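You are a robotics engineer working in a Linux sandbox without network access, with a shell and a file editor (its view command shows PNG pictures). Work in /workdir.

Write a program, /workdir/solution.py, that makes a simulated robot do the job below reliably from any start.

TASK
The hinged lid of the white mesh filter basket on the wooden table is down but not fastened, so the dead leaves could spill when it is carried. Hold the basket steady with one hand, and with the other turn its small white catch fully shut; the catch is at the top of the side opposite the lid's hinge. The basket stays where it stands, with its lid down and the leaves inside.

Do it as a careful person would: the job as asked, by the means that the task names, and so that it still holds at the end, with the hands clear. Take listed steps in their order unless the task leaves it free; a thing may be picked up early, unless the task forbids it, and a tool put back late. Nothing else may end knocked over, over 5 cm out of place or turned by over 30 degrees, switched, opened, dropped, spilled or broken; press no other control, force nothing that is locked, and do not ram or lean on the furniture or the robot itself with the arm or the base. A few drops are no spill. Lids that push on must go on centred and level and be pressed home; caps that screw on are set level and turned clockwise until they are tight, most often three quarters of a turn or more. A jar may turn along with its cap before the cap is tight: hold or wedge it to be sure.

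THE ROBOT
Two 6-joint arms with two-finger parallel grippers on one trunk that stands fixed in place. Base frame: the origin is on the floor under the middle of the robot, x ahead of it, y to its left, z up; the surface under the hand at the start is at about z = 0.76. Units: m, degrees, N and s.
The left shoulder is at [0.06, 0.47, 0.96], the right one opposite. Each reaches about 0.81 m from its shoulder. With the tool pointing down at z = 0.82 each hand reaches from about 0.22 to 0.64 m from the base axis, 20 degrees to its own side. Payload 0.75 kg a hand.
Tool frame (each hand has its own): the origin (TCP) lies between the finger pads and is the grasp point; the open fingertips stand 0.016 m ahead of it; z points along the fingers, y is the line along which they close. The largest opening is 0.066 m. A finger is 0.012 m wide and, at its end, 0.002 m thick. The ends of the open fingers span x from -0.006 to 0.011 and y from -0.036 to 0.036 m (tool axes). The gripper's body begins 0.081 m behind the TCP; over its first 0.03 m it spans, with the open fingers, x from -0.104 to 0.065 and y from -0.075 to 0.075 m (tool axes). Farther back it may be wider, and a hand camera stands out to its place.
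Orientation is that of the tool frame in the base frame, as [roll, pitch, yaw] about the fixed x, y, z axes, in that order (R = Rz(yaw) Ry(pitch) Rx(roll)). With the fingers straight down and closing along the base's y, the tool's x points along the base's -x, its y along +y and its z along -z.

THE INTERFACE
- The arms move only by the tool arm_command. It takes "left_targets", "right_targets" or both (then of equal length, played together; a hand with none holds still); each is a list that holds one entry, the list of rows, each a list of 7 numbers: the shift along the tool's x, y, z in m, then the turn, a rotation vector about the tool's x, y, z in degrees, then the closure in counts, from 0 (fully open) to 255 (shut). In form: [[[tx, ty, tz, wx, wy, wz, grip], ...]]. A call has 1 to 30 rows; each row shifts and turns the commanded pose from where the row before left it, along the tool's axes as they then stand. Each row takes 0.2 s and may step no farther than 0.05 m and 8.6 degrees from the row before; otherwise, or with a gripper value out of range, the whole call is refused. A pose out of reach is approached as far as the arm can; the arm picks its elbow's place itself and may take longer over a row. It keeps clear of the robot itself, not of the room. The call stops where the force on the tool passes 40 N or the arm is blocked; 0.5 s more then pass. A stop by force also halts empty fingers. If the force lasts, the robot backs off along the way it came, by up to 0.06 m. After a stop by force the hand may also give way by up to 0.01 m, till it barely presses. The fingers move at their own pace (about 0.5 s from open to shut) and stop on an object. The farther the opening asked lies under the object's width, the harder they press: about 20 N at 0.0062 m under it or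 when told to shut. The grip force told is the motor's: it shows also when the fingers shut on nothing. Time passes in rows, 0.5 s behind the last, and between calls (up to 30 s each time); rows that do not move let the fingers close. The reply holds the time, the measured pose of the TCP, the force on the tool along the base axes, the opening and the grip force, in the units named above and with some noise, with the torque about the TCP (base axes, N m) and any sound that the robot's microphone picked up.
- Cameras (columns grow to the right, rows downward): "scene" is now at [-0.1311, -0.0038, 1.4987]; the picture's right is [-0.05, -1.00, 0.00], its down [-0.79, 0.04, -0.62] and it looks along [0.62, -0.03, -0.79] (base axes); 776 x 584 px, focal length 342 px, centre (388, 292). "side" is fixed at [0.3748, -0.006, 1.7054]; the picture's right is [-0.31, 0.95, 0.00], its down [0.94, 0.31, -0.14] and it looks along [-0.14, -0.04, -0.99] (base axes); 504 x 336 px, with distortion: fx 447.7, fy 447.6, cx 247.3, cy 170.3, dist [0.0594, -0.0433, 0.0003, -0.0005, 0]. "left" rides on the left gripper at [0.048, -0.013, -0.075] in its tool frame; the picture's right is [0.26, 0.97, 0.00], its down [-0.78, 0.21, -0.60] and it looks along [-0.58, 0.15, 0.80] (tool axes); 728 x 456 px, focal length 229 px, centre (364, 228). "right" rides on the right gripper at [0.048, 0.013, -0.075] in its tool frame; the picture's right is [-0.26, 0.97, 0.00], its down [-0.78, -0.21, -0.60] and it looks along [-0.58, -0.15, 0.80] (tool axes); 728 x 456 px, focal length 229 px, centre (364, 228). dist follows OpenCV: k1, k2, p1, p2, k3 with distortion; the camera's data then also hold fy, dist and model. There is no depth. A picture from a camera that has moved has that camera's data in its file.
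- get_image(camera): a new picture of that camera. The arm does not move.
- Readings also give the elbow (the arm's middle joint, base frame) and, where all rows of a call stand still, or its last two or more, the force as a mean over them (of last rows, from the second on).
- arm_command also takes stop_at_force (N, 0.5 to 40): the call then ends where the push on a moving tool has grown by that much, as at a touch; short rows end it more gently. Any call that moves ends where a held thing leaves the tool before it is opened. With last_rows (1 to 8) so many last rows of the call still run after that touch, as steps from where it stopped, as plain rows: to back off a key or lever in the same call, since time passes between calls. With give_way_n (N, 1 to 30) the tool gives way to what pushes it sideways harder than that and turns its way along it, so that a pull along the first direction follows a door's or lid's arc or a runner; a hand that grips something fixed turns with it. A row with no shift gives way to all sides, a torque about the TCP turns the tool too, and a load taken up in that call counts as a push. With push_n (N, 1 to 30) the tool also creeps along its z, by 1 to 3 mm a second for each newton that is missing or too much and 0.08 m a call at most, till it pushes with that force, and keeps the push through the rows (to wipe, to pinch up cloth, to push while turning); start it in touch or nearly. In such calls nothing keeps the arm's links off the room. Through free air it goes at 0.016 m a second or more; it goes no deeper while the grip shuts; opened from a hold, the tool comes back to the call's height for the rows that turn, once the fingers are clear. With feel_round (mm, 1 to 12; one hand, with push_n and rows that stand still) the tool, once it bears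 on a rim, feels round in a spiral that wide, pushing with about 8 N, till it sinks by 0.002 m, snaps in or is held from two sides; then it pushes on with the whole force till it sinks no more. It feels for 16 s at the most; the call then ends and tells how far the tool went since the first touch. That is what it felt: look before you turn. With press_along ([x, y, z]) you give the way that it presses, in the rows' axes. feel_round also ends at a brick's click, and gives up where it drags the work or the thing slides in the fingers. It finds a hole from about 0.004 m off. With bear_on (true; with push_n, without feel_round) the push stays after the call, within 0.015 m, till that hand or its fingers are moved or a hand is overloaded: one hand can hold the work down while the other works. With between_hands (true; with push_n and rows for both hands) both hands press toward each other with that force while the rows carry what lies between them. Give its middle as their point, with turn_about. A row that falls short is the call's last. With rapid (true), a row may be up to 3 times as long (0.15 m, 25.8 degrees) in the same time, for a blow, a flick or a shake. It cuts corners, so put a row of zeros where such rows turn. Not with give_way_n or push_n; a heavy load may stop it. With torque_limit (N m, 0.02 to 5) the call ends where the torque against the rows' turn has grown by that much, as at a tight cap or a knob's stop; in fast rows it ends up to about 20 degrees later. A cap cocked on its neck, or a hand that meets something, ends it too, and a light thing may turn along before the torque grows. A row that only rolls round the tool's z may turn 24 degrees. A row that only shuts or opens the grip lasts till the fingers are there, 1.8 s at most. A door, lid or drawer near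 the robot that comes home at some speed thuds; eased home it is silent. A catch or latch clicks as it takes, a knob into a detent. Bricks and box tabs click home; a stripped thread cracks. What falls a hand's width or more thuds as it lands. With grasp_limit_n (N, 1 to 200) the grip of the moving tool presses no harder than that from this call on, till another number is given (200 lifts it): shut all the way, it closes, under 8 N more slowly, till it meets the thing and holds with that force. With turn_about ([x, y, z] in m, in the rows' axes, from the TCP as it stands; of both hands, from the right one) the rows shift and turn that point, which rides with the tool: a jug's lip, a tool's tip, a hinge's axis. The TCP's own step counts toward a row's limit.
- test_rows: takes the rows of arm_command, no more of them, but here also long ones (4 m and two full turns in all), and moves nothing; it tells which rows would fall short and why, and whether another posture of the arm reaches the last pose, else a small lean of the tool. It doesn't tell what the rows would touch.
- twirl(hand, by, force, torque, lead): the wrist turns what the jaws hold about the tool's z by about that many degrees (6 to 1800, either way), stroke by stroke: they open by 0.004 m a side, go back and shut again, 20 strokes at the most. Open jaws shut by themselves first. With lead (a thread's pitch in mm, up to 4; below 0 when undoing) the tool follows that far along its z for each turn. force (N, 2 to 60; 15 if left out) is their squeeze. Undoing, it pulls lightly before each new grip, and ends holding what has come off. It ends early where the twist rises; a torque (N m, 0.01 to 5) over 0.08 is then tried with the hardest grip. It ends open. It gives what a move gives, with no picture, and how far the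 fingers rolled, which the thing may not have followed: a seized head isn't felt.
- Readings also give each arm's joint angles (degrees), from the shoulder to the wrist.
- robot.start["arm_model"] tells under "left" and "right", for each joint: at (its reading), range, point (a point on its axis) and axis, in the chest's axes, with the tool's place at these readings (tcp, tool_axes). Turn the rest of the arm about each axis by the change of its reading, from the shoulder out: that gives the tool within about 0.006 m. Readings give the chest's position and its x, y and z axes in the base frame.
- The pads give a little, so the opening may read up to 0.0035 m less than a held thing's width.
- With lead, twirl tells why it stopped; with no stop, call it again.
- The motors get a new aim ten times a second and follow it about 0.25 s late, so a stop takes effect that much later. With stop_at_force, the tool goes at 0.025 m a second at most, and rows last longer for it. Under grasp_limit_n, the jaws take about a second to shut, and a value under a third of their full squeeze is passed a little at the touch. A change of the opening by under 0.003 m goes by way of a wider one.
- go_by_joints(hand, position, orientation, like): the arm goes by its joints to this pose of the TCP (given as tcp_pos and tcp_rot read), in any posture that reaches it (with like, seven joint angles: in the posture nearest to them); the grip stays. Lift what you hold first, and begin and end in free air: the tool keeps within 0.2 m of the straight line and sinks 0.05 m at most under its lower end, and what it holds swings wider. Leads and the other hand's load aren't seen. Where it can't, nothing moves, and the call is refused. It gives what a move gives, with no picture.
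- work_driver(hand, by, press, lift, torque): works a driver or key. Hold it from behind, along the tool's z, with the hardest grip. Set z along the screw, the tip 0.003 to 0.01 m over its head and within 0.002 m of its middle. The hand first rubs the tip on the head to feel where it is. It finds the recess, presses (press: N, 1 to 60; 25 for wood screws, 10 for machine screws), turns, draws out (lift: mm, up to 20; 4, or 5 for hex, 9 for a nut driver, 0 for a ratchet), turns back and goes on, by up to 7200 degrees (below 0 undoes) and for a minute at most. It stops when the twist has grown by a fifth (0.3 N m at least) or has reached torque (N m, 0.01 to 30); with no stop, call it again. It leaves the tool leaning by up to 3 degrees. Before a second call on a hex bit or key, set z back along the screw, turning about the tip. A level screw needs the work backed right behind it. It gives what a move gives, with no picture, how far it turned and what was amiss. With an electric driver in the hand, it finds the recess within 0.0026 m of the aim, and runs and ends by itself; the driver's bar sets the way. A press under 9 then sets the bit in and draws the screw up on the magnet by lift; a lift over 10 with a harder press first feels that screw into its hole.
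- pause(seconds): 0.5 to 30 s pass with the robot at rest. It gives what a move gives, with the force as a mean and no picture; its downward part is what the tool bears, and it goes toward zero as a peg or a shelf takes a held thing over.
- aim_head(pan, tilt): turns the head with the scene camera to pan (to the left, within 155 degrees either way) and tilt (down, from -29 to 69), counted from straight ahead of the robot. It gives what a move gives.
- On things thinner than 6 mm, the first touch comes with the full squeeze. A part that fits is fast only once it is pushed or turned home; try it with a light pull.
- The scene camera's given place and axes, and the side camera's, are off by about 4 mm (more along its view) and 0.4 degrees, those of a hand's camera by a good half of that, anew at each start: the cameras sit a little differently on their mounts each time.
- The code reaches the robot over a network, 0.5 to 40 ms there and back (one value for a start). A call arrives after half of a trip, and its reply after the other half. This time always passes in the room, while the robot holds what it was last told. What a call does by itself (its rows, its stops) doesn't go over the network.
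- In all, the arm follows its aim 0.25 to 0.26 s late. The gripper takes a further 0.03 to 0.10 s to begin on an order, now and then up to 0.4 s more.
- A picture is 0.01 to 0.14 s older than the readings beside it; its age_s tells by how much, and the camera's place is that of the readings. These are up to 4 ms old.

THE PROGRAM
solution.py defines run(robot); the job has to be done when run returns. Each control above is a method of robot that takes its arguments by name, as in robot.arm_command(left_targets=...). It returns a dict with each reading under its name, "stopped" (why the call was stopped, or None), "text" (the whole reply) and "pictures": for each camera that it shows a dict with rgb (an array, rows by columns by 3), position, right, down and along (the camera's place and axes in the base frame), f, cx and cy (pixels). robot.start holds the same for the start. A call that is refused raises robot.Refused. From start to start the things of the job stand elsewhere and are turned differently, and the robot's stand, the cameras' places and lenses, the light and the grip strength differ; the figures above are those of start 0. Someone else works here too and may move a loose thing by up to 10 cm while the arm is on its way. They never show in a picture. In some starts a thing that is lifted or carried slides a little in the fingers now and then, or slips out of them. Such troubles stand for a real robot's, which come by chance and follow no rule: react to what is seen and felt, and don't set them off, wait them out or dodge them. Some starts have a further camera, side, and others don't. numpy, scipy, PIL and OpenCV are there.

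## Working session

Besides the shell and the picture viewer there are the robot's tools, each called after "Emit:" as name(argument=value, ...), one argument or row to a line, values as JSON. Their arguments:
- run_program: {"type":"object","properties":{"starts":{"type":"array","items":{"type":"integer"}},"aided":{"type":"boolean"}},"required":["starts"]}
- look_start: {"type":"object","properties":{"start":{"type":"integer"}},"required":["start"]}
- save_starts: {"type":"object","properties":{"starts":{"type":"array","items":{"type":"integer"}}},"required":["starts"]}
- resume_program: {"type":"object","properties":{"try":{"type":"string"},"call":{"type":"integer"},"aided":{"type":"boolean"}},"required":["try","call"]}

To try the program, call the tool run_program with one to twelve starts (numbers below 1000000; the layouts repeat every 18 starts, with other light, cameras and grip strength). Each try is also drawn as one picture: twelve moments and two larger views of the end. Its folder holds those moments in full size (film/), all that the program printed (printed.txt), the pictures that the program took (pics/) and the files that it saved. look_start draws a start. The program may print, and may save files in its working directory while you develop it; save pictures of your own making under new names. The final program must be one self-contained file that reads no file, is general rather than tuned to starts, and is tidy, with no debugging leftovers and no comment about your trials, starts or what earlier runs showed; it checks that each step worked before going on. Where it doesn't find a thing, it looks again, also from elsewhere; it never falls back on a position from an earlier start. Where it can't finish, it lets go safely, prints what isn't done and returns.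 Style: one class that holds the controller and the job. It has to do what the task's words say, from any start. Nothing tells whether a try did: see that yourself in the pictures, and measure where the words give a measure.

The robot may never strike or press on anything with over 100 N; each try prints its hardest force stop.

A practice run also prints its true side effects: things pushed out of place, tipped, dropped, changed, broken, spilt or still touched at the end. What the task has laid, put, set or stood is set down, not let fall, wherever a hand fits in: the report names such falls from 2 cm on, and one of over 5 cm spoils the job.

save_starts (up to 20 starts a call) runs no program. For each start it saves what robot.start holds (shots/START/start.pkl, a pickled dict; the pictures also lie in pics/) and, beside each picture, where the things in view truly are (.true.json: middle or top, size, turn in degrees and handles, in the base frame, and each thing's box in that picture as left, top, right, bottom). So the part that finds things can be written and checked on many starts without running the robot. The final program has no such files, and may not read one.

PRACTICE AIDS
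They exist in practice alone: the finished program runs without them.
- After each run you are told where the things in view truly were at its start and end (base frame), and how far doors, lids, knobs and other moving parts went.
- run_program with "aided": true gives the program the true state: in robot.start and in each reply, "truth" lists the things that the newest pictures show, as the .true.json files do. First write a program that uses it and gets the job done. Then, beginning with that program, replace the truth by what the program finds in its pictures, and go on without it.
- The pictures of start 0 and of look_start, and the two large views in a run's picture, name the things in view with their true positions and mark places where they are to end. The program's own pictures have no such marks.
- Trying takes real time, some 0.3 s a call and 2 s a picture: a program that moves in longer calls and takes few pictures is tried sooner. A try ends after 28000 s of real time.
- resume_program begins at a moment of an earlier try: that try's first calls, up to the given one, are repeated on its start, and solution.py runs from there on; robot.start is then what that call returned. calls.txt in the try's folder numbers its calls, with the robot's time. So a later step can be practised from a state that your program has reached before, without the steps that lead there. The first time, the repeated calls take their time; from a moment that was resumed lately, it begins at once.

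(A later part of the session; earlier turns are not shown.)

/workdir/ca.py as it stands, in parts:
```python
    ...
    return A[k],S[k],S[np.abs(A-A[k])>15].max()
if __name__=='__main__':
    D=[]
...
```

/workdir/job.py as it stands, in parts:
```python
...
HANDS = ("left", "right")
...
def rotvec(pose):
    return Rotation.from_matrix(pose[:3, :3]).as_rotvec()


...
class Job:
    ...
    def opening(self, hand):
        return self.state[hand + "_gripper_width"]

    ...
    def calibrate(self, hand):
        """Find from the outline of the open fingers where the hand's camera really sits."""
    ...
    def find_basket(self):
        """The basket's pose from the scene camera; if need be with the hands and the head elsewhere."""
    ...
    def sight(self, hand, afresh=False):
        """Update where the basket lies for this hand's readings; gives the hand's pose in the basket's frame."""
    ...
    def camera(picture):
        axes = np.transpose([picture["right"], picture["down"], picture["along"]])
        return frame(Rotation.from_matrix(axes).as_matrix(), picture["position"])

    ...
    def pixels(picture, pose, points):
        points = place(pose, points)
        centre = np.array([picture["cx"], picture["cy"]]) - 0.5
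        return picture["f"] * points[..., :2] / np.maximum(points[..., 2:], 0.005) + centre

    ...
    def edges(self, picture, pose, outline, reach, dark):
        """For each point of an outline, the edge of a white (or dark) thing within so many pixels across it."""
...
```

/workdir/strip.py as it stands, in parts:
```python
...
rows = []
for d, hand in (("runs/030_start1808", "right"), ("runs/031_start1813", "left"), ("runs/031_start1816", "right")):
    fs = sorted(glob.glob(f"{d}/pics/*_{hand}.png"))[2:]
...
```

View /workdir/strip_far.png

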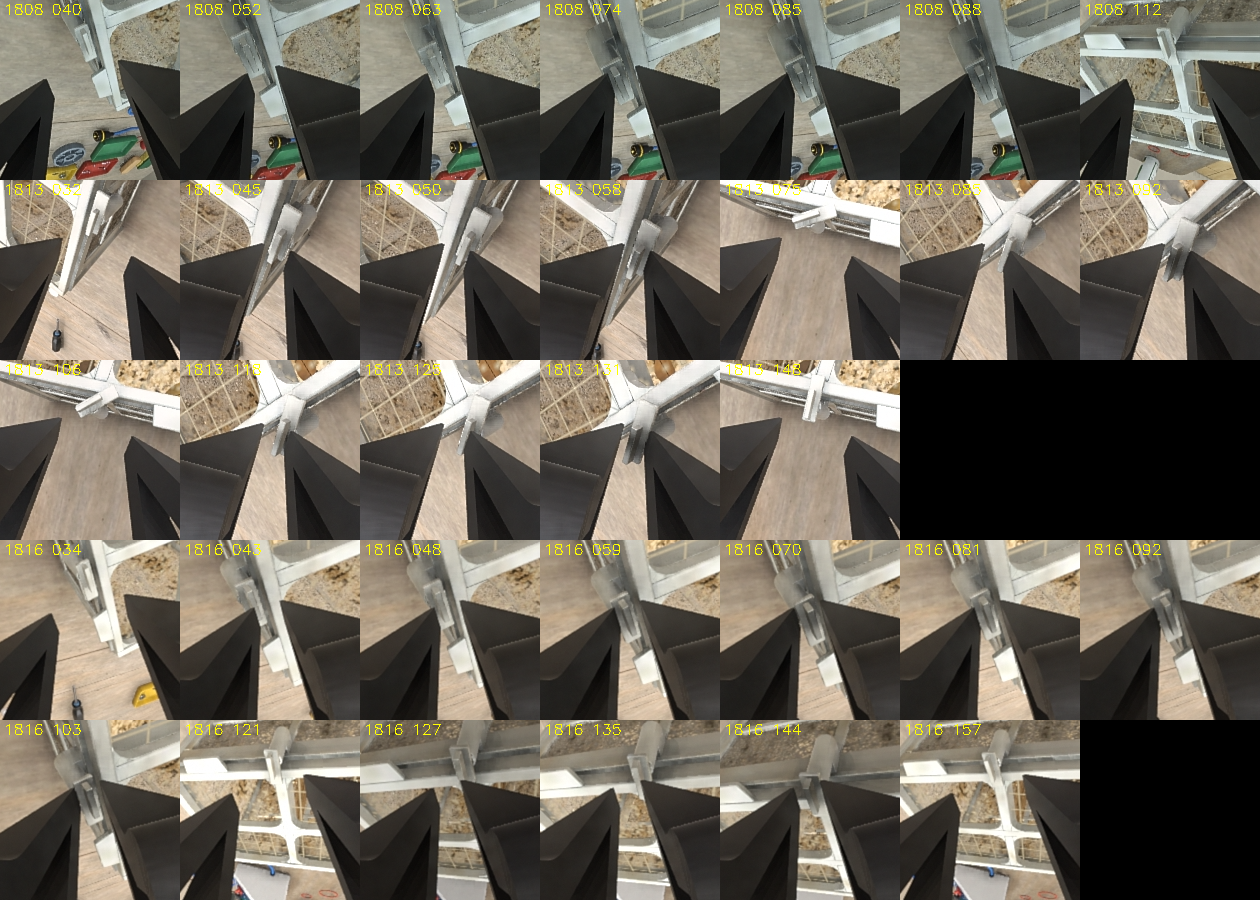

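Emit:
run_program(
  starts=[3608,3613,3615,3616,5413,5416,7213,7216,9008,9013],
)

```text
start 3608: the program ran to its end; ended at 106 s after 72 calls; force stops 0; side effects: none; picture: runs/033_start3608/film.png
truly, at the start (base frame, m): filter basket middle [0.485, 0.045, 0.839], turned -58.0 degrees; filter basket catch middle [0.537, -0.022, 0.921], turned to 0.0 degrees (shut 90.0, open 0.0); filter basket lid middle [0.486, 0.047, 0.91], turned to -0.0 degrees (shut 0.0, open 120.0); dead leaf middle [0.449, -0.025, 0.771], turned -73.0 degrees; dead leaf middle [0.415, 0.034, 0.771], turned -38.0 degrees; dead leaf middle [0.478, -0.007, 0.771], turned -46.0 degrees; dead leaf middle [0.447, 0.05, 0.771], turned -68.0 degrees; dead leaf middle [0.497, 0.093, 0.771], turned -18.0 degrees; dead leaf middle [0.547, 0.05, 0.771], turned -108.0 degrees; rear right guide roller middle [0.587, -0.317, 0.788], turned to -0.0 degrees (shut 0.0, open 360.0); rear right wheel middle [0.672, -0.316, 0.835], turned to -0.0 degrees (shut 0.0, open 360.0)
truly, at the end (base frame, m): filter basket middle [0.485, 0.044, 0.839], turned -58.0 degrees; filter basket catch middle [0.533, -0.022, 0.921], turned to 90.0 degrees (shut 90.0, open 0.0); filter basket lid middle [0.486, 0.046, 0.91], turned to -0.0 degrees (shut 0.0, open 120.0); spray bottle trigger middle [0.403, 0.636, 0.985], turned to -0.0 degrees (shut 0.0, open 20.0); large o-ring middle [0.36, 0.48, 0.762], turned 90.0 degrees; rear right guide roller middle [0.587, -0.317, 0.788], turned to -0.0 degrees (shut 0.0, open 360.0); right hood latch middle [0.7, -0.386, 1.106], turned to 0.0 degrees (shut 90.0, open 0.0); cleaner hood middle [0.66, -0.495, 0.998], turned to 80.0 degrees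 (shut 0.0, open 100.0); dead leaf middle [0.497, 0.092, 0.771], turned -19.0 degrees; dead leaf middle [0.447, 0.049, 0.771], turned -69.0 degrees; dead leaf middle [0.416, 0.034, 0.771], turned -38.0 degrees; small o-ring middle [0.42, 0.56, 0.762], turned 90.0 degrees; control box middle [0.59, 0.5, 0.843], turned 90.0 degrees; dead leaf middle [0.449, -0.026, 0.771], turned -73.0 degrees; power switch middle [0.649, 0.422, 0.841], turned to -14.0 degrees (shut -14.0, open 14.0); rear right wheel middle [0.672, -0.316, 0.835], turned to -0.0 degrees (shut 0.0, open 360.0)
truly, parts that move: filter basket catch turns from 90 (shut) to 0 (open) degrees: 0 at the start, 0 to 90 on the way, 90 at the end; filter basket lid turns from 0 (shut) to 120 (open) degrees: -0 at the start, -0 to -0 on the way, -0 at the end; rear right guide roller turns from 0 (shut) to 360 (open) degrees: -0 at the start, -0 to -0 on the way, -0 at the end; rear right wheel turns from 0 (shut) to 360 (open) degrees: -0 at the start, -0 to -0 on the way, -0 at the end; power switch turns from -14 (shut) to 14 (open) degrees: -14 at the start, -14 to -14 on the way, -14 at the end; right hood latch turns from 90 (shut) to 0 (open) degrees: 0 at the start, 0 to 0 on the way, 0 at the end; cleaner hood turns from 0 (shut) to 100 (open) degrees: 80 at the start, 80 to 80 on the way, 80 at the end; spray bottle trigger turns from 0 (shut) to 20 (open) degrees: -0 at the start, -0 to -0 on the way, -0 at the end
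The catch is shut and the basket stands 1 mm from where it was found.

start 3613: the program ran to its end; ended at 104 s after 68 calls; force stops 0; side effects: none; picture: runs/033_start3613/film.png
truly, at the start (base frame, m): filter basket middle [0.471, -0.142, 0.839], turned 84.0 degrees; filter basket catch middle [0.471, -0.057, 0.921], turned to 0.0 degrees (shut 90.0, open 0.0); filter basket lid middle [0.469, -0.143, 0.91], turned to -0.0 degrees (shut 0.0, open 120.0); dead leaf middle [0.419, -0.108, 0.771], turned 34.0 degrees; dead leaf middle [0.433, -0.173, 0.771], turned 124.0 degrees; dead leaf middle [0.508, -0.105, 0.771], turned 96.0 degrees; right hood latch middle [0.7, -0.386, 1.106], turned to 0.0 degrees (shut 90.0, open 0.0); dead leaf middle [0.498, -0.169, 0.771], turned 74.0 degrees; dead leaf middle [0.533, -0.176, 0.771], turned 104.0 degrees; dead leaf middle [0.542, -0.109, 0.771], turned 69.0 degrees; rear right guide roller middle [0.587, -0.317, 0.788], turned to -0.0 degrees (shut 0.0, open 360.0); cleaner hood middle [0.66, -0.495, 0.998], turned to 80.0 degrees (shut 0.0, open 100.0); rear right wheel middle [0.672, -0.316, 0.835], turned to -0.0 degrees (shut 0.0, open 360.0)
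truly, at the end (base frame, m): filter basket middle [0.469, -0.14, 0.839], turned 85.0 degrees; filter basket catch middle [0.471, -0.059, 0.921], turned to 90.0 degrees (shut 90.0, open 0.0); filter basket lid middle [0.467, -0.141, 0.91], turned to -0.0 degrees (shut 0.0, open 120.0); dead leaf middle [0.432, -0.171, 0.771], turned 126.0 degrees; spray bottle trigger middle [0.403, 0.636, 0.985], turned to -0.0 degrees (shut 0.0, open 20.0); large o-ring middle [0.36, 0.48, 0.762], turned 90.0 degrees; dead leaf middle [0.417, -0.106, 0.771], turned 35.0 degrees; dead leaf middle [0.497, -0.167, 0.771], turned 76.0 degrees; dead leaf middle [0.532, -0.172, 0.771], turned 106.0 degrees; rear right guide roller middle [0.587, -0.317, 0.788], turned to -0.0 degrees (shut 0.0, open 360.0); right hood latch middle [0.7, -0.386, 1.106], turned to 0.0 degrees (shut 90.0, open 0.0); dead leaf middle [0.506, -0.102, 0.771], turned 97.0 degrees; cleaner hood middle [0.66, -0.495, 0.998], turned to 80.0 degrees (shut 0.0, open 100.0); small o-ring middle [0.42, 0.56, 0.762], turned 90.0 degrees; dead leaf middle [0.54, -0.104, 0.771], turned 71.0 degrees; control box middle [0.59, 0.5, 0.843], turned 90.0 degrees
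truly, parts that move: filter basket catch turns from 90 (shut) to 0 (open) degrees: 0 at the start, 0 to 90 on the way, 90 at the end; filter basket lid turns from 0 (shut) to 120 (open) degrees: -0 at the start, -0 to -0 on the way, -0 at the end; right hood latch turns from 90 (shut) to 0 (open) degrees: 0 at the start, 0 to 0 on the way, 0 at the end; rear right guide roller turns from 0 (shut) to 360 (open) degrees: -0 at the start, -0 to -0 on the way, -0 at the end; cleaner hood turns from 0 (shut) to 100 (open) degrees: 80 at the start, 80 to 80 on the way, 80 at the end; rear right wheel turns from 0 (shut) to 360 (open) degrees: -0 at the start, -0 to -0 on the way, -0 at the end; spray bottle trigger turns from 0 (shut) to 20 (open) degrees: -0 at the start, -0 to -0 on the way, -0 at the end; front right wheel turns from 0 (shut) to 360 (open) degrees: -0 at the start, -0 to -0 on the way, -0 at the end
The catch is shut and the basket stands 2 mm from where it was found.

start 3615: the program ran to its end; ended at 115 s after 77 calls; force stops 0; side effects: none; picture: runs/033_start3615/film.png
truly, at the start (base frame, m): filter basket middle [0.484, -0.004, 0.839], turned -33.0 degrees; filter basket catch middle [0.56, -0.043, 0.921], turned to 0.0 degrees (shut 90.0, open 0.0); filter basket lid middle [0.484, -0.002, 0.91], turned to -0.0 degrees (shut 0.0, open 120.0); dead leaf middle [0.426, -0.044, 0.771], turned -13.0 degrees; dead leaf middle [0.447, -0.016, 0.771], turned -43.0 degrees; dead leaf middle [0.475, 0.044, 0.771], turned 7.0 degrees; dead leaf middle [0.482, -0.083, 0.771], turned -48.0 degrees; dead leaf middle [0.5, -0.054, 0.771], turned -21.0 degrees; dead leaf middle [0.538, 0.026, 0.771], turned -83.0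 degrees; rear right guide roller middle [0.587, -0.217, 0.788], turned to -0.0 degrees (shut 0.0, open 360.0); cleaner hood middle [0.66, -0.395, 0.998], turned to 80.0 degrees (shut 0.0, open 100.0); rear right wheel middle [0.672, -0.216, 0.835], turned to -0.0 degrees (shut 0.0, open 360.0)
truly, at the end (base frame, m): filter basket middle [0.484, -0.005, 0.839], turned -33.0 degrees; filter basket catch middle [0.556, -0.044, 0.921], turned to 90.0 degrees (shut 90.0, open 0.0); cleaner hood middle [0.66, -0.395, 0.998], turned to 80.0 degrees (shut 0.0, open 100.0); filter basket lid middle [0.484, -0.002, 0.91], turned to -0.0 degrees (shut 0.0, open 120.0); right hood latch middle [0.7, -0.286, 1.106], turned to 0.0 degrees (shut 90.0, open 0.0); dead leaf middle [0.482, -0.083, 0.771], turned -48.0 degrees; rear right guide roller middle [0.587, -0.217, 0.788], turned to -0.0 degrees (shut 0.0, open 360.0); dead leaf middle [0.426, -0.045, 0.771], turned -13.0 degrees; large o-ring middle [0.36, 0.58, 0.762], turned 90.0 degrees; dead leaf middle [0.474, 0.043, 0.771], turned 7.0 degrees; dead leaf middle [0.501, -0.055, 0.771], turned -21.0 degrees; dead leaf middle [0.448, -0.017, 0.771], turned -43.0 degrees; rear right wheel middle [0.672, -0.216, 0.835], turned to -0.0 degrees (shut 0.0, open 360.0)
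truly, parts that move: filter basket catch turns from 90 (shut) to 0 (open) degrees: 0 at the start, 0 to 90 on the way, 90 at the end; filter basket lid turns from 0 (shut) to 120 (open) degrees: -0 at the start, -0 to -0 on the way, -0 at the end; rear right guide roller turns from 0 (shut) to 360 (open) degrees: -0 at the start, -0 to -0 on the way, -0 at the end; cleaner hood turns from 0 (shut) to 100 (open) degrees: 80 at the start, 80 to 80 on the way, 80 at the end; rear right wheel turns from 0 (shut) to 360 (open) degrees: -0 at the start, -0 to -0 on the way, -0 at the end; right hood latch turns from 90 (shut) to 0 (open) degrees: 0 at the start, 0 to 0 on the way, 0 at the end; power switch turns from -14 (shut) to 14 (open) degrees: -14 at the start, -14 to -14 on the way, -14 at the end; front right wheel turns from 0 (shut) to 360 (open) degrees: -0 at the start, -0 to -0 on the way, -0 at the end
The catch is shut and the basket stands 1 mm from where it was found.

start 3616: the program ran to its end; ended at 145 s after 101 calls; force stops 0; side effects: none; picture: runs/033_start3616/film.png
truly, at the start (base frame, m): filter basket middle [0.546, 0.008, 0.839], turned -76.0 degrees; filter basket catch middle [0.574, -0.072, 0.921], turned to 0.0 degrees (shut 90.0, open 0.0); filter basket lid middle [0.547, 0.01, 0.91], turned to -0.0 degrees (shut 0.0, open 120.0); dead leaf middle [0.476, 0.019, 0.771], turned -56.0 degrees; dead leaf middle [0.511, 0.024, 0.771], turned -86.0 degrees; dead leaf middle [0.49, -0.047, 0.771], turned -91.0 degrees; dead leaf middle [0.523, -0.039, 0.771], turned -64.0 degrees; dead leaf middle [0.572, 0.049, 0.771], turned -36.0 degrees; dead leaf middle [0.606, -0.007, 0.771], turned -126.0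 degrees; right hood latch middle [0.7, -0.286, 1.106], turned to 0.0 degrees (shut 90.0, open 0.0); cleaner hood middle [0.66, -0.395, 0.998], turned to 80.0 degrees (shut 0.0, open 100.0); rear right guide roller middle [0.587, -0.217, 0.788], turned to -0.0 degrees (shut 0.0, open 360.0)
truly, at the end (base frame, m): filter basket middle [0.546, 0.007, 0.839], turned -77.0 degrees; filter basket catch middle [0.571, -0.071, 0.921], turned to 90.0 degrees (shut 90.0, open 0.0); cleaner hood middle [0.66, -0.395, 0.998], turned to 80.0 degrees (shut 0.0, open 100.0); right hood latch middle [0.7, -0.286, 1.106], turned to 0.0 degrees (shut 90.0, open 0.0); rear right guide roller middle [0.587, -0.217, 0.788], turned to -0.0 degrees (shut 0.0, open 360.0); filter basket lid middle [0.548, 0.009, 0.91], turned to -0.0 degrees (shut 0.0, open 120.0); large o-ring middle [0.36, 0.58, 0.762], turned 90.0 degrees; dead leaf middle [0.49, -0.048, 0.771], turned -92.0 degrees; rear right wheel middle [0.672, -0.216, 0.835], turned to -0.0 degrees (shut 0.0, open 360.0); left hood latch middle [0.7, -0.506, 1.106], turned to 0.0 degrees (shut 90.0, open 0.0); dead leaf middle [0.476, 0.019, 0.771], turned -57.0 degrees
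truly, parts that move: filter basket catch turns from 90 (shut) to 0 (open) degrees: 0 at the start, 0 to 90 on the way, 90 at the end; filter basket lid turns from 0 (shut) to 120 (open) degrees: -0 at the start, -0 to -0 on the way, -0 at the end; right hood latch turns from 90 (shut) to 0 (open) degrees: 0 at the start, 0 to 0 on the way, 0 at the end; cleaner hood turns from 0 (shut) to 100 (open) degrees: 80 at the start, 80 to 80 on the way, 80 at the end; rear right guide roller turns from 0 (shut) to 360 (open) degrees: -0 at the start, -0 to -0 on the way, -0 at the end; left hood latch turns from 90 (shut) to 0 (open) degrees: 0 at the start, 0 to 0 on the way, 0 at the end; rear right wheel turns from 0 (shut) to 360 (open) degrees: -0 at the start, -0 to -0 on the way, -0 at the end; front right wheel turns from 0 (shut) to 360 (open) degrees: -0 at the start, -0 to -0 on the way, -0 at the end
The catch is shut and the basket stands 1 mm from where it was found.

start 5413: the program ran to its end; ended at 157 s after 109 calls; force stops 0; side effects: none; picture: runs/033_start5413/film.png
truly, at the start (base frame, m): filter basket middle [0.471, -0.142, 0.839], turned 84.0 degrees; filter basket catch middle [0.471, -0.057, 0.921], turned to 0.0 degrees (shut 90.0, open 0.0); filter basket lid middle [0.469, -0.143, 0.91], turned to -0.0 degrees (shut 0.0, open 120.0); dead leaf middle [0.419, -0.108, 0.771], turned 34.0 degrees; dead leaf middle [0.508, -0.105, 0.771], turned 96.0 degrees; dead leaf middle [0.433, -0.173, 0.771], turned 124.0 degrees; dead leaf middle [0.542, -0.109, 0.771], turned 69.0 degrees; dead leaf middle [0.498, -0.169, 0.771], turned 74.0 degrees; dead leaf middle [0.533, -0.176, 0.771], turned 104.0 degrees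; right hood latch middle [0.7, -0.386, 1.106], turned to 0.0 degrees (shut 90.0, open 0.0); rear right guide roller middle [0.587, -0.317, 0.788], turned to -0.0 degrees (shut 0.0, open 360.0); cleaner hood middle [0.66, -0.495, 0.998], turned to 80.0 degrees (shut 0.0, open 100.0); rear right wheel middle [0.672, -0.316, 0.835], turned to -0.0 degrees (shut 0.0, open 360.0)
truly, at the end (base frame, m): filter basket middle [0.472, -0.145, 0.839], turned 83.0 degrees; filter basket catch middle [0.476, -0.064, 0.921], turned to 90.0 degrees (shut 90.0, open 0.0); filter basket lid middle [0.47, -0.146, 0.91], turned to -0.0 degrees (shut 0.0, open 120.0); dead leaf middle [0.433, -0.175, 0.771], turned 123.0 degrees; spray bottle trigger middle [0.403, 0.636, 0.985], turned to -0.0 degrees (shut 0.0, open 20.0); large o-ring middle [0.36, 0.48, 0.762], turned 90.0 degrees; dead leaf middle [0.421, -0.109, 0.771], turned 33.0 degrees; dead leaf middle [0.499, -0.172, 0.771], turned 74.0 degrees; dead leaf middle [0.533, -0.179, 0.771], turned 103.0 degrees; rear right guide roller middle [0.587, -0.317, 0.788], turned to -0.0 degrees (shut 0.0, open 360.0); right hood latch middle [0.7, -0.386, 1.106], turned to 0.0 degrees (shut 90.0, open 0.0); dead leaf middle [0.509, -0.108, 0.771], turned 95.0 degrees; cleaner hood middle [0.66, -0.495, 0.998], turned to 80.0 degrees (shut 0.0, open 100.0); small o-ring middle [0.42, 0.56, 0.762], turned 90.0 degrees; control box middle [0.59, 0.5, 0.843], turned 90.0 degrees; dead leaf middle [0.543, -0.111, 0.771], turned 68.0 degrees
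truly, parts that move: filter basket catch turns from 90 (shut) to 0 (open) degrees: 0 at the start, 0 to 90 on the way, 90 at the end; filter basket lid turns from 0 (shut) to 120 (open) degrees: -0 at the start, -0 to -0 on the way, -0 at the end; right hood latch turns from 90 (shut) to 0 (open) degrees: 0 at the start, 0 to 0 on the way, 0 at the end; rear right guide roller turns from 0 (shut) to 360 (open) degrees: -0 at the start, -0 to -0 on the way, -0 at the end; cleaner hood turns from 0 (shut) to 100 (open) degrees: 80 at the start, 80 to 80 on the way, 80 at the end; rear right wheel turns from 0 (shut) to 360 (open) degrees: -0 at the start, -0 to -0 on the way, -0 at the end; power switch turns from -14 (shut) to 14 (open) degrees: -14 at the start, -14 to -14 on the way, -14 at the end; spray bottle trigger turns from 0 (shut) to 20 (open) degrees: -0 at the start, -0 to -0 on the way, -0 at the end
The catch is shut and the basket stands 3 mm from where it was found.

start 5416: the program ran to its end; ended at 129 s after 87 calls; force stops 0; side effects: none; picture: runs/033_start5416/film.png
truly, at the start (base frame, m): filter basket middle [0.546, 0.008, 0.839], turned -76.0 degrees; filter basket catch middle [0.574, -0.072, 0.921], turned to 0.0 degrees (shut 90.0, open 0.0); filter basket lid middle [0.547, 0.01, 0.91], turned to -0.0 degrees (shut 0.0, open 120.0); dead leaf middle [0.49, -0.047, 0.771], turned -91.0 degrees; dead leaf middle [0.476, 0.019, 0.771], turned -56.0 degrees; dead leaf middle [0.523, -0.039, 0.771], turned -64.0 degrees; dead leaf middle [0.511, 0.024, 0.771], turned -86.0 degrees; rear right guide roller middle [0.587, -0.217, 0.788], turned to -0.0 degrees (shut 0.0, open 360.0); dead leaf middle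 [0.572, 0.049, 0.771], turned -36.0 degrees; dead leaf middle [0.606, -0.007, 0.771], turned -126.0 degrees; rear right wheel middle [0.672, -0.216, 0.835], turned to -0.0 degrees (shut 0.0, open 360.0); right hood latch middle [0.7, -0.286, 1.106], turned to 0.0 degrees (shut 90.0, open 0.0); cleaner hood middle [0.66, -0.395, 0.998], turned to 80.0 degrees (shut 0.0, open 100.0)
truly, at the end (base frame, m): filter basket middle [0.546, 0.008, 0.839], turned -76.0 degrees; filter basket catch middle [0.57, -0.07, 0.921], turned to 89.5 degrees (shut 90.0, open 0.0); cleaner hood middle [0.66, -0.395, 0.998], turned to 80.0 degrees (shut 0.0, open 100.0); right hood latch middle [0.7, -0.286, 1.106], turned to 0.0 degrees (shut 90.0, open 0.0); rear right guide roller middle [0.587, -0.217, 0.788], turned to -0.0 degrees (shut 0.0, open 360.0); filter basket lid middle [0.547, 0.01, 0.91], turned to -0.0 degrees (shut 0.0, open 120.0); large o-ring middle [0.36, 0.58, 0.762], turned 90.0 degrees; dead leaf middle [0.49, -0.048, 0.771], turned -91.0 degrees; rear right wheel middle [0.672, -0.216, 0.835], turned to -0.0 degrees (shut 0.0, open 360.0); left hood latch middle [0.7, -0.506, 1.106], turned to 0.0 degrees (shut 90.0, open 0.0); dead leaf middle [0.476, 0.019, 0.771], turned -56.0 degrees
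truly, parts that move: filter basket catch turns from 90 (shut) to 0 (open) degrees: 0 at the start, 0 to 90 on the way, 89.5 at the end; filter basket lid turns from 0 (shut) to 120 (open) degrees: -0 at the start, -0 to -0 on the way, -0 at the end; rear right guide roller turns from 0 (shut) to 360 (open) degrees: -0 at the start, -0 to -0 on the way, -0 at the end; rear right wheel turns from 0 (shut) to 360 (open) degrees: -0 at the start, -0 to -0 on the way, -0 at the end; right hood latch turns from 90 (shut) to 0 (open) degrees: 0 at the start, 0 to 0 on the way, 0 at the end; cleaner hood turns from 0 (shut) to 100 (open) degrees: 80 at the start, 80 to 80 on the way, 80 at the end; left hood latch turns from 90 (shut) to 0 (open) degrees: 0 at the start, 0 to 0 on the way, 0 at the end; front right wheel turns from 0 (shut) to 360 (open) degrees: -0 at the start, -0 to -0 on the way, -0 at the end
The catch is shut and the basket stands 0 mm from where it was found.

start 7213: the program ran to its end; ended at 108 s after 74 calls; force stops 0; side effects: none; picture: runs/033_start7213/film.png
truly, at the start (base frame, m): filter basket middle [0.471, -0.142, 0.839], turned 84.0 degrees; filter basket catch middle [0.471, -0.057, 0.921], turned to 0.0 degrees (shut 90.0, open 0.0); filter basket lid middle [0.469, -0.143, 0.91], turned to -0.0 degrees (shut 0.0, open 120.0); dead leaf middle [0.419, -0.108, 0.771], turned 34.0 degrees; dead leaf middle [0.508, -0.105, 0.771], turned 96.0 degrees; dead leaf middle [0.433, -0.173, 0.771], turned 124.0 degrees; dead leaf middle [0.542, -0.108, 0.771], turned 69.0 degrees; dead leaf middle [0.498, -0.169, 0.771], turned 74.0 degrees; dead leaf middle [0.533, -0.176, 0.771], turned 104.0 degrees
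truly, at the end (base frame, m): filter basket middle [0.47, -0.14, 0.839], turned 85.0 degrees; filter basket catch middle [0.472, -0.058, 0.921], turned to 90.0 degrees (shut 90.0, open 0.0); filter basket lid middle [0.468, -0.141, 0.91], turned to -0.0 degrees (shut 0.0, open 120.0); dead leaf middle [0.433, -0.171, 0.771], turned 125.0 degrees; spray bottle trigger middle [0.402, 0.636, 0.985], turned to -0.0 degrees (shut 0.0, open 20.0); large o-ring middle [0.36, 0.48, 0.762], turned 90.0 degrees; dead leaf middle [0.418, -0.106, 0.771], turned 35.0 degrees; dead leaf middle [0.498, -0.166, 0.771], turned 75.0 degrees; dead leaf middle [0.533, -0.173, 0.771], turned 105.0 degrees; rear right guide roller middle [0.587, -0.317, 0.788], turned to -0.0 degrees (shut 0.0, open 360.0); right hood latch middle [0.7, -0.386, 1.106], turned to 0.0 degrees (shut 90.0, open 0.0); dead leaf middle [0.507, -0.102, 0.771], turned 97.0 degrees; cleaner hood middle [0.66, -0.495, 0.998], turned to 80.0 degrees (shut 0.0, open 100.0); small o-ring middle [0.42, 0.56, 0.762], turned 90.0 degrees; dead leaf middle [0.541, -0.105, 0.771], turned 70.0 degrees; control box middle [0.59, 0.5, 0.843], turned 90.0 degrees
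truly, parts that move: filter basket catch turns from 90 (shut) to 0 (open) degrees: 0 at the start, 0 to 90 on the way, 90 at the end; filter basket lid turns from 0 (shut) to 120 (open) degrees: -0 at the start, -0 to -0 on the way, -0 at the end; power switch turns from -14 (shut) to 14 (open) degrees: -14 at the start, -14 to -14 on the way, -14 at the end; rear right guide roller turns from 0 (shut) to 360 (open) degrees: -0 at the start, -0 to -0 on the way, -0 at the end; right hood latch turns from 90 (shut) to 0 (open) degrees: 0 at the start, 0 to 0 on the way, 0 at the end; cleaner hood turns from 0 (shut) to 100 (open) degrees: 80 at the start, 80 to 80 on the way, 80 at the end; spray bottle trigger turns from 0 (shut) to 20 (open) degrees: -0 at the start, -0 to -0 on the way, -0 at the end; rear right wheel turns from 0 (shut) to 360 (open) degrees: -0 at the start, -0 to -0 on the way, -0 at the end
The catch is shut and the basket stands 2 mm from where it was found.

start 7216: the program ran to its end; ended at 230 s after 124 calls; force stops 0; side effects: none; picture: runs/033_start7216/film.png
truly, at the start (base frame, m): filter basket middle [0.546, 0.008, 0.839], turned -76.0 degrees; filter basket catch middle [0.574, -0.072, 0.921], turned to 0.0 degrees (shut 90.0, open 0.0); filter basket lid middle [0.547, 0.01, 0.91], turned to -0.0 degrees (shut 0.0, open 120.0); dead leaf middle [0.476, 0.019, 0.771], turned -56.0 degrees; dead leaf middle [0.511, 0.024, 0.771], turned -86.0 degrees; dead leaf middle [0.49, -0.047, 0.771], turned -91.0 degrees; dead leaf middle [0.523, -0.039, 0.771], turned -64.0 degrees; dead leaf middle [0.572, 0.049, 0.771], turned -36.0 degrees; dead leaf middle [0.606, -0.007, 0.771], turned -126.0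 degrees; right hood latch middle [0.7, -0.286, 1.106], turned to 0.0 degrees (shut 90.0, open 0.0); rear right guide roller middle [0.587, -0.217, 0.788], turned to -0.0 degrees (shut 0.0, open 360.0); cleaner hood middle [0.66, -0.395, 0.998], turned to 80.0 degrees (shut 0.0, open 100.0); rear right wheel middle [0.672, -0.216, 0.835], turned to -0.0 degrees (shut 0.0, open 360.0)
truly, at the end (base frame, m): filter basket middle [0.545, 0.008, 0.839], turned -77.0 degrees; filter basket catch middle [0.569, -0.07, 0.921], turned to 90.0 degrees (shut 90.0, open 0.0); cleaner hood middle [0.66, -0.395, 0.998], turned to 80.0 degrees (shut 0.0, open 100.0); right hood latch middle [0.7, -0.286, 1.106], turned to 0.0 degrees (shut 90.0, open 0.0); rear right guide roller middle [0.587, -0.217, 0.788], turned to -0.0 degrees (shut 0.0, open 360.0); filter basket lid middle [0.547, 0.009, 0.91], turned to -0.0 degrees (shut 0.0, open 120.0); large o-ring middle [0.36, 0.58, 0.762], turned 90.0 degrees; dead leaf middle [0.489, -0.047, 0.771], turned -92.0 degrees; rear right wheel middle [0.672, -0.216, 0.835], turned to -0.0 degrees (shut 0.0, open 360.0); left hood latch middle [0.7, -0.506, 1.106], turned to 0.0 degrees (shut 90.0, open 0.0); dead leaf middle [0.476, 0.019, 0.771], turned -57.0 degrees
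truly, parts that move: filter basket catch turns from 90 (shut) to 0 (open) degrees: 0 at the start, 0 to 90 on the way, 90 at the end; filter basket lid turns from 0 (shut) to 120 (open) degrees: -0 at the start, -0 to -0 on the way, -0 at the end; right hood latch turns from 90 (shut) to 0 (open) degrees: 0 at the start, 0 to 0 on the way, 0 at the end; rear right guide roller turns from 0 (shut) to 360 (open) degrees: -0 at the start, -0 to -0 on the way, -0 at the end; cleaner hood turns from 0 (shut) to 100 (open) degrees: 80 at the start, 80 to 80 on the way, 80 at the end; rear right wheel turns from 0 (shut) to 360 (open) degrees: -0 at the start, -0 to -0 on the way, -0 at the end; left hood latch turns from 90 (shut) to 0 (open) degrees: 0 at the start, 0 to 0 on the way, 0 at the end; front right wheel turns from 0 (shut) to 360 (open) degrees: -0 at the start, -0 to -0 on the way, -0 at the end
Setback: the right hand does not see the lid where it should be
Setback: the right hand does not see the lid where it should be
Setback: the right hand does not see the lid where it should be
Setback: the right hand does not see the lid where it should be
The catch is shut and the basket stands 0 mm from where it was found.

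start 9008: the program ran to its end; ended at 113 s after 76 calls; force stops 0; side effects: none; picture: runs/033_start9008/film.png
truly, at the start (base frame, m): filter basket middle [0.485, 0.045, 0.839], turned -58.0 degrees; filter basket catch middle [0.537, -0.022, 0.921], turned to 0.0 degrees (shut 90.0, open 0.0); filter basket lid middle [0.486, 0.048, 0.91], turned to -0.0 degrees (shut 0.0, open 120.0); dead leaf middle [0.449, -0.024, 0.771], turned -73.0 degrees; dead leaf middle [0.497, 0.093, 0.771], turned -18.0 degrees; dead leaf middle [0.447, 0.05, 0.771], turned -68.0 degrees; dead leaf middle [0.415, 0.034, 0.771], turned -38.0 degrees; dead leaf middle [0.478, -0.007, 0.771], turned -46.0 degrees; dead leaf middle [0.547, 0.05, 0.771], turned -108.0 degrees; large o-ring middle [0.36, 0.48, 0.762], turned 90.0 degrees; rear right guide roller middle [0.587, -0.317, 0.788], turned to -0.0 degrees (shut 0.0, open 360.0); power switch middle [0.649, 0.422, 0.841], turned to -14.0 degrees (shut -14.0, open 14.0); control box middle [0.59, 0.5, 0.843], turned 90.0 degrees; rear right wheel middle [0.672, -0.315, 0.835], turned to -0.0 degrees (shut 0.0, open 360.0); spray bottle trigger middle [0.402, 0.636, 0.985], turned to -0.0 degrees (shut 0.0, open 20.0)
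truly, at the end (base frame, m): filter basket middle [0.486, 0.047, 0.839], turned -57.0 degrees; filter basket catch middle [0.535, -0.018, 0.921], turned to 90.0 degrees (shut 90.0, open 0.0); filter basket lid middle [0.487, 0.05, 0.91], turned to -0.0 degrees (shut 0.0, open 120.0); spray bottle trigger middle [0.402, 0.636, 0.985], turned to -0.0 degrees (shut 0.0, open 20.0); large o-ring middle [0.36, 0.48, 0.762], turned 90.0 degrees; rear right guide roller middle [0.587, -0.317, 0.788], turned to -0.0 degrees (shut 0.0, open 360.0); right hood latch middle [0.7, -0.386, 1.106], turned to 0.0 degrees (shut 90.0, open 0.0); cleaner hood middle [0.66, -0.495, 0.998], turned to 80.0 degrees (shut 0.0, open 100.0); dead leaf middle [0.496, 0.095, 0.771], turned -17.0 degrees; dead leaf middle [0.447, 0.051, 0.771], turned -67.0 degrees; dead leaf middle [0.416, 0.035, 0.771], turned -37.0 degrees; small o-ring middle [0.42, 0.56, 0.762], turned 90.0 degrees; control box middle [0.59, 0.5, 0.843], turned 90.0 degrees; dead leaf middle [0.451, -0.024, 0.771], turned -72.0 degrees; rear right wheel middle [0.672, -0.315, 0.835], turned to -0.0 degrees (shut 0.0, open 360.0); spray bottle middle [0.39, 0.67, 0.895], turned 110.0 degrees
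truly, parts that move: filter basket catch turns from 90 (shut) to 0 (open) degrees: 0 at the start, 0 to 90 on the way, 90 at the end; filter basket lid turns from 0 (shut) to 120 (open) degrees: -0 at the start, -0 to -0 on the way, -0 at the end; rear right guide roller turns from 0 (shut) to 360 (open) degrees: -0 at the start, -0 to -0 on the way, -0 at the end; power switch turns from -14 (shut) to 14 (open) degrees: -14 at the start, -14 to -14 on the way, -14 at the end; rear right wheel turns from 0 (shut) to 360 (open) degrees: -0 at the start, -0 to -0 on the way, -0 at the end; spray bottle trigger turns from 0 (shut) to 20 (open) degrees: -0 at the start, -0 to -0 on the way, -0 at the end; right hood latch turns from 90 (shut) to 0 (open) degrees: 0 at the start, 0 to 0 on the way, 0 at the end; cleaner hood turns from 0 (shut) to 100 (open) degrees: 80 at the start, 80 to 80 on the way, 80 at the end
The catch is shut and the basket stands 3 mm from where it was found.

start 9013: the program ran to its end; ended at 134 s after 93 calls; force stops 0; side effects: none; picture: runs/033_start9013/film.png
truly, at the start (base frame, m): filter basket middle [0.471, -0.142, 0.839], turned 84.0 degrees; filter basket catch middle [0.471, -0.057, 0.921], turned to 0.0 degrees (shut 90.0, open 0.0); filter basket lid middle [0.469, -0.143, 0.91], turned to -0.0 degrees (shut 0.0, open 120.0); dead leaf middle [0.433, -0.173, 0.771], turned 124.0 degrees; right hood latch middle [0.7, -0.386, 1.106], turned to 0.0 degrees (shut 90.0, open 0.0); dead leaf middle [0.419, -0.108, 0.771], turned 34.0 degrees; rear right guide roller middle [0.587, -0.317, 0.788], turned to -0.0 degrees (shut 0.0, open 360.0); dead leaf middle [0.533, -0.176, 0.771], turned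 104.0 degrees; cleaner hood middle [0.66, -0.495, 0.998], turned to 80.0 degrees (shut 0.0, open 100.0); dead leaf middle [0.508, -0.105, 0.771], turned 96.0 degrees; rear right wheel middle [0.672, -0.316, 0.835], turned to -0.0 degrees (shut 0.0, open 360.0); dead leaf middle [0.542, -0.109, 0.771], turned 69.0 degrees; left hood latch middle [0.7, -0.606, 1.106], turned to 0.0 degrees (shut 90.0, open 0.0); pool cleaner middle [0.738, -0.496, 0.845], turned 90.0 degrees
truly, at the end (base frame, m): filter basket middle [0.469, -0.143, 0.839], turned 84.0 degrees; filter basket catch middle [0.472, -0.061, 0.921], turned to 90.0 degrees (shut 90.0, open 0.0); filter basket lid middle [0.467, -0.144, 0.91], turned to -0.0 degrees (shut 0.0, open 120.0); dead leaf middle [0.431, -0.173, 0.771], turned 124.0 degrees; large o-ring middle [0.36, 0.48, 0.762], turned 90.0 degrees; dead leaf middle [0.418, -0.108, 0.771], turned 34.0 degrees; dead leaf middle [0.497, -0.17, 0.771], turned 74.0 degrees; dead leaf middle [0.532, -0.176, 0.771], turned 105.0 degrees; rear right guide roller middle [0.587, -0.317, 0.788], turned to -0.0 degrees (shut 0.0, open 360.0); right hood latch middle [0.7, -0.386, 1.106], turned to 0.0 degrees (shut 90.0, open 0.0); dead leaf middle [0.506, -0.106, 0.771], turned 96.0 degrees; cleaner hood middle [0.66, -0.495, 0.998], turned to 80.0 degrees (shut 0.0, open 100.0); small o-ring middle [0.42, 0.56, 0.762], turned 90.0 degrees; control box middle [0.59, 0.5, 0.843], turned 90.0 degrees; dead leaf middle [0.54, -0.109, 0.771], turned 70.0 degrees; power switch middle [0.649, 0.422, 0.841], turned to -14.0 degrees (shut -14.0, open 14.0)
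truly, parts that move: filter basket catch turns from 90 (shut) to 0 (open) degrees: 0 at the start, 0 to 90 on the way, 90 at the end; filter basket lid turns from 0 (shut) to 120 (open) degrees: -0 at the start, -0 to -0 on the way, -0 at the end; right hood latch turns from 90 (shut) to 0 (open) degrees: 0 at the start, 0 to 0 on the way, 0 at the end; rear right guide roller turns from 0 (shut) to 360 (open) degrees: -0 at the start, -0 to -0 on the way, -0 at the end; cleaner hood turns from 0 (shut) to 100 (open) degrees: 80 at the start, 80 to 80 on the way, 80 at the end; rear right wheel turns from 0 (shut) to 360 (open) degrees: -0 at the start, -0 to -0 on the way, -0 at the end; left hood latch turns from 90 (shut) to 0 (open) degrees: 0 at the start, 0 to 0 on the way, 0 at the end; power switch turns from -14 (shut) to 14 (open) degrees: -14 at the start, -14 to -14 on the way, -14 at the end
The catch is shut and the basket stands 2 mm from where it was found.
```

```bash
cd /workdir && ls runs/033_start7216/pics | grep png | tr '\n' ' '; echo; cat runs/033_start7216/pics/$(ls runs/033_start7216/pics | grep right.json | sed -n 2p); python - <<'EOF'
import glob, numpy as np, cv2
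from PIL import Image
fs = sorted(glob.glob("runs/033_start7216/pics/*_right.png"))[1:]
tiles=[]
for f in fs[:6]:
    im=np.ascontiguousarray(np.array(Image.open(f).convert("RGB")))
    cv2.putText(im,f.split('/')[-1][:3],(5,20),0,0.7,(255,255,0),2); tiles.append(im)
Image.fromarray(np.vstack([np.hstack(tiles[i:i+2]) for i in (0,2,4)])).save("m7216.png")
EOF
```

```text
000_left.png 000_right.png 000_scene.png 000_side.png 008_scene.png 012_left.png 016_right.png 023_scene.png 027_left.png 031_right.png 038_scene.png 042_left.png 046_right.png 053_scene.png 057_left.png 061_right.png 068_scene.png 072_left.png 075_right.png 076_left.png 079_left.png 081_left.png 085_left.png 092_right.png 099_right.png 109_right.png 111_right.png 118_right.png 142_right.png 151_scene.png 
{"position": [0.4652, -0.1168, 1.0476], "right": [-0.0925, 0.964, 0.2495], "down": [0.5491, -0.1596, 0.8204], "along": [0.8306, 0.2128, -0.5145], "f": 228.9, "cx": 364.0, "cy": 228.0, "age_s": 0.092}
```

View /workdir/m7216.png

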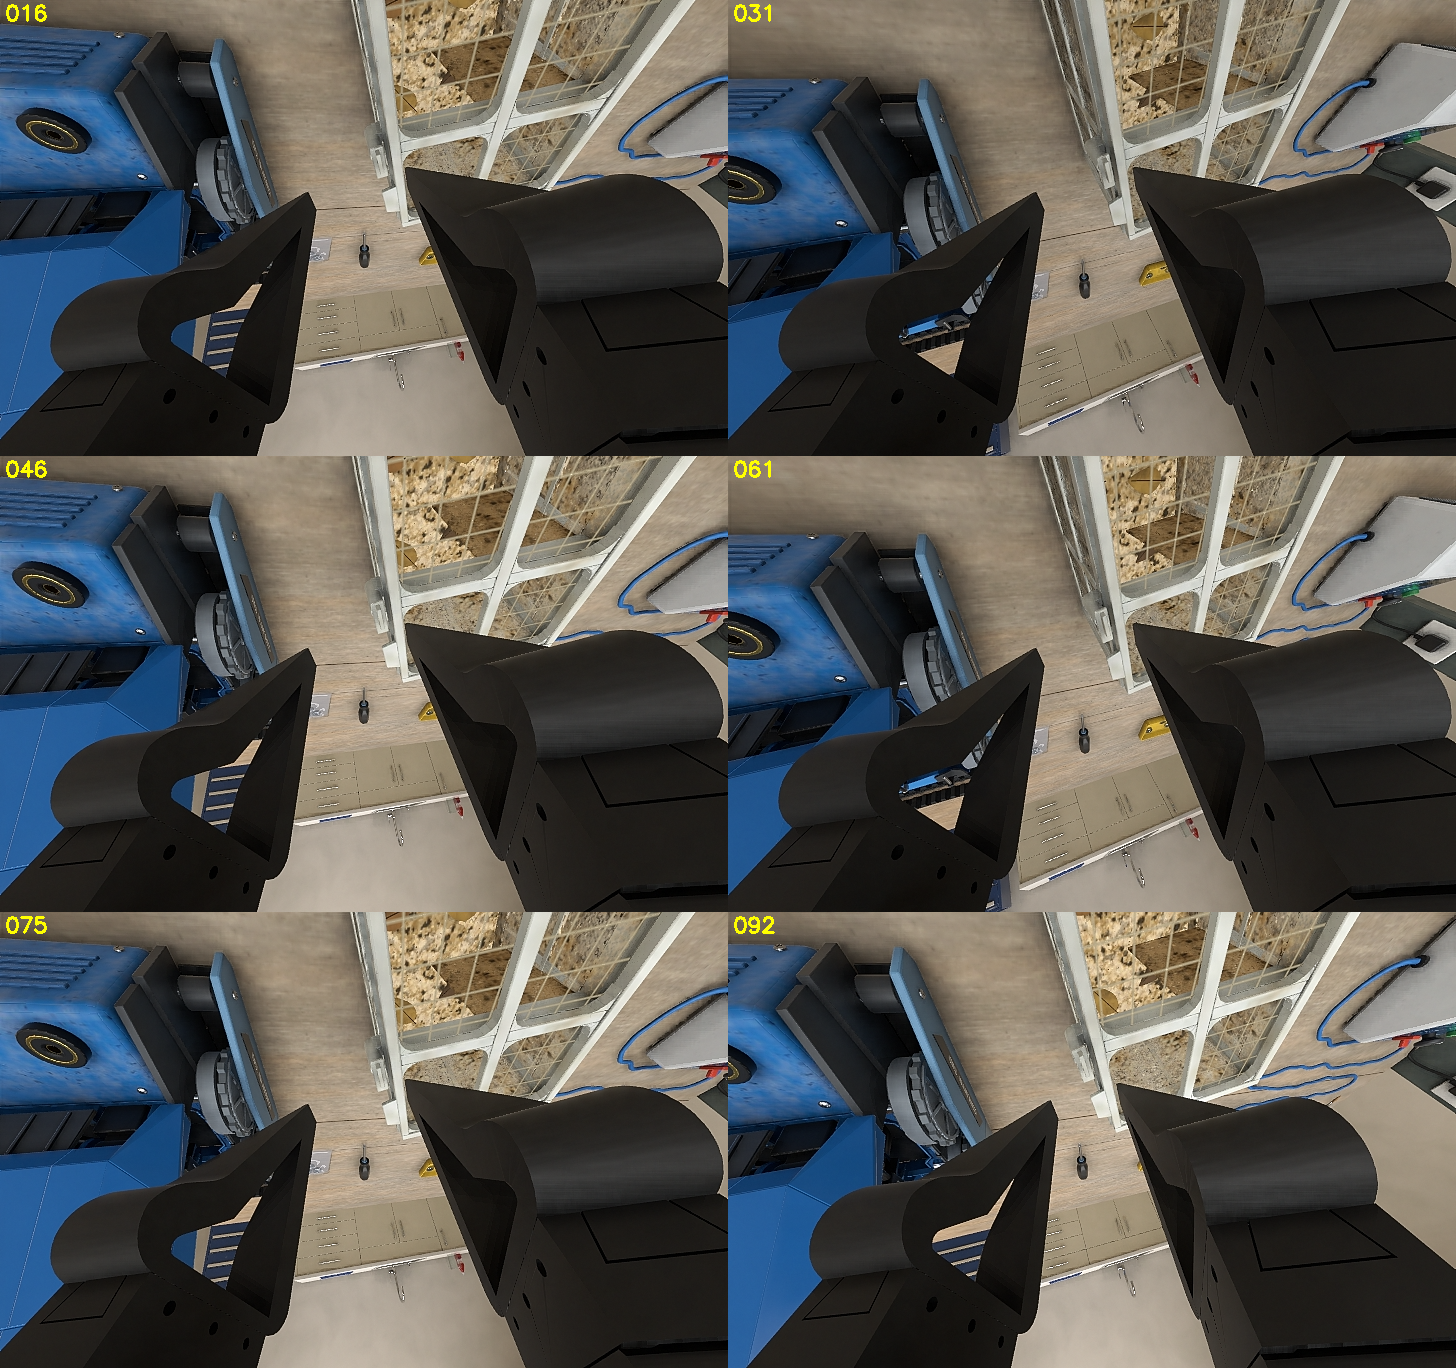

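Emit:
save_starts(
  starts=[7216,5416,3616,1816],
)

```text
shots/7216: start.pkl, pics/000_scene.true.json, pics/000_right.true.json, pics/000_left.true.json, pics/000_side.true.json
shots/5416: start.pkl, pics/000_scene.true.json, pics/000_right.true.json, pics/000_left.true.json, pics/000_side.true.json
shots/3616: start.pkl, pics/000_scene.true.json, pics/000_right.true.json, pics/000_left.true.json, pics/000_side.true.json
shots/1816: start.pkl, pics/000_scene.true.json, pics/000_right.true.json, pics/000_left.true.json, pics/000_side.true.json
```

```bash
cd /workdir && cat > replay.py <<'EOF'
import sys, glob, json, pickle, importlib, numpy as np, cv2
from PIL import Image
from job import *
def load(f):
    d = json.load(open(f[:-4] + ".json")); d["rgb"] = np.array(Image.open(f).convert("RGB")); return d
class R:
    def __init__(s, start): s.start = start
    def get_image(s, camera): return {"pictures": {camera: s.next}}
class J(Job):
    def fit(s, *a, **k):
        r = super().fit(*a, **k); s.q = r[1:]; s.last = (a[0], r[0]); return r
    def tool(s, hand):
        return s.fake[hand] if hasattr(s, "fake") else super().tool(hand)
def setup(run, n):
    st = pickle.load(open(f"shots/{n}/start.pkl", "rb")); r = R(st); j = J(r); nominal = dict(j.mount)
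    for h in HANDS: j.calibrate(h)
    r.next = load(sorted(glob.glob(f"{run}/pics/*_scene.png"))[1]); j.basket = j.find_basket()
    return r, j, nominal
def look(r, j, nominal, f, width=0.044, prior=None):
    hand = f.split("_")[-1][:-4]; r.next = load(f); j.fake = {hand: j.camera(r.next) @ inv(nominal[hand])}
    j.state = dict(j.state); j.state[hand + "_gripper_width"] = width; j.seen[hand] = j.basket if prior is None else prior
    try: j.sight(hand, True); ok = "ok"
    except RuntimeError as e: ok = "NO"
    pic, pose = j.last
    return ok, j.q, j.fake[hand] @ j.mount[hand] @ pose
if __name__ == "__main__":
    np.set_printoptions(precision=1, suppress=True)
    tiles = []
    for run, n, ks in (("runs/033_start7216", 7216, 5), ("runs/033_start5416", 5416, 1), ("runs/033_start3616", 3616, 1), ("runs/031_start1816", 1816, 1)):
        r, j, nominal = setup(run, n)
        for f in sorted(glob.glob(f"{run}/pics/*_right.png"))[1:1 + ks]:
            ok, q, seen = look(r, j, nominal, f)
            print(n, f[-13:], ok, q, "%.2f" % (q[0] / q[1]), (seen[:3, 3] - j.basket[:3, 3]) * 1000, np.degrees(rotvec(inv(j.basket) @ seen)))
            pic, pose = j.last
            found, normals, good, vis = j.edges(pic, pose, j.lid, 2, False); at = j.pixels(pic, pose, j.lid[0])
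            m = good & (np.abs(((at - found) * normals).sum(1)) < 1)
            im = cv2.resize(pic["rgb"], None, fx=2.4, fy=2.4, interpolation=cv2.INTER_CUBIC)
            for p, v, g in zip(at, vis, m):
                if v: cv2.circle(im, tuple(np.round((p + .5) * 2.4 - .5).astype(int)), 2, (0, 255, 0) if g else (255, 0, 0), -1)
            tiles.append(im[:600, 800:1600])
    Image.fromarray(np.vstack([np.hstack(tiles[:2]), np.hstack([tiles[4], tiles[5]])])).save("fit7216.png")
EOF
sleep 20; ls shots/7216 && python replay.py
```

```text
pics
start.pkl
7216 016_right.png NO (147, 265) 0.55 [-5.6  2.3 15.4] [ 0.7  1.9 -1.2]
7216 031_right.png NO (131, 280) 0.47 [-1.5 -5.2 28.5] [ 2.2 -1.6 -2.9]
7216 046_right.png ok (258, 265) 0.97 [-2.5  4.1  9.1] [ 1.5  5.4 -1.7]
7216 061_right.png NO (147, 281) 0.52 [ 9.7 29.5 -5.1] [ 2.6  3.2 -3.6]
7216 075_right.png ok (255, 265) 0.96 [-2.4  4.4  9.2] [ 1.5  5.3 -1.6]
5416 016_right.png ok (234, 242) 0.97 [-8.2  5.9  9.2] [ 1.5  5.1 -1.5]
3616 016_right.png ok (270, 277) 0.97 [3.7 3.6 9.5] [ 1.7  5.1 -1.8]
1816 016_right.png ok (271, 276) 0.98 [ 9.6  1.1 12.5] [ 1.6  5.  -2.1]
```

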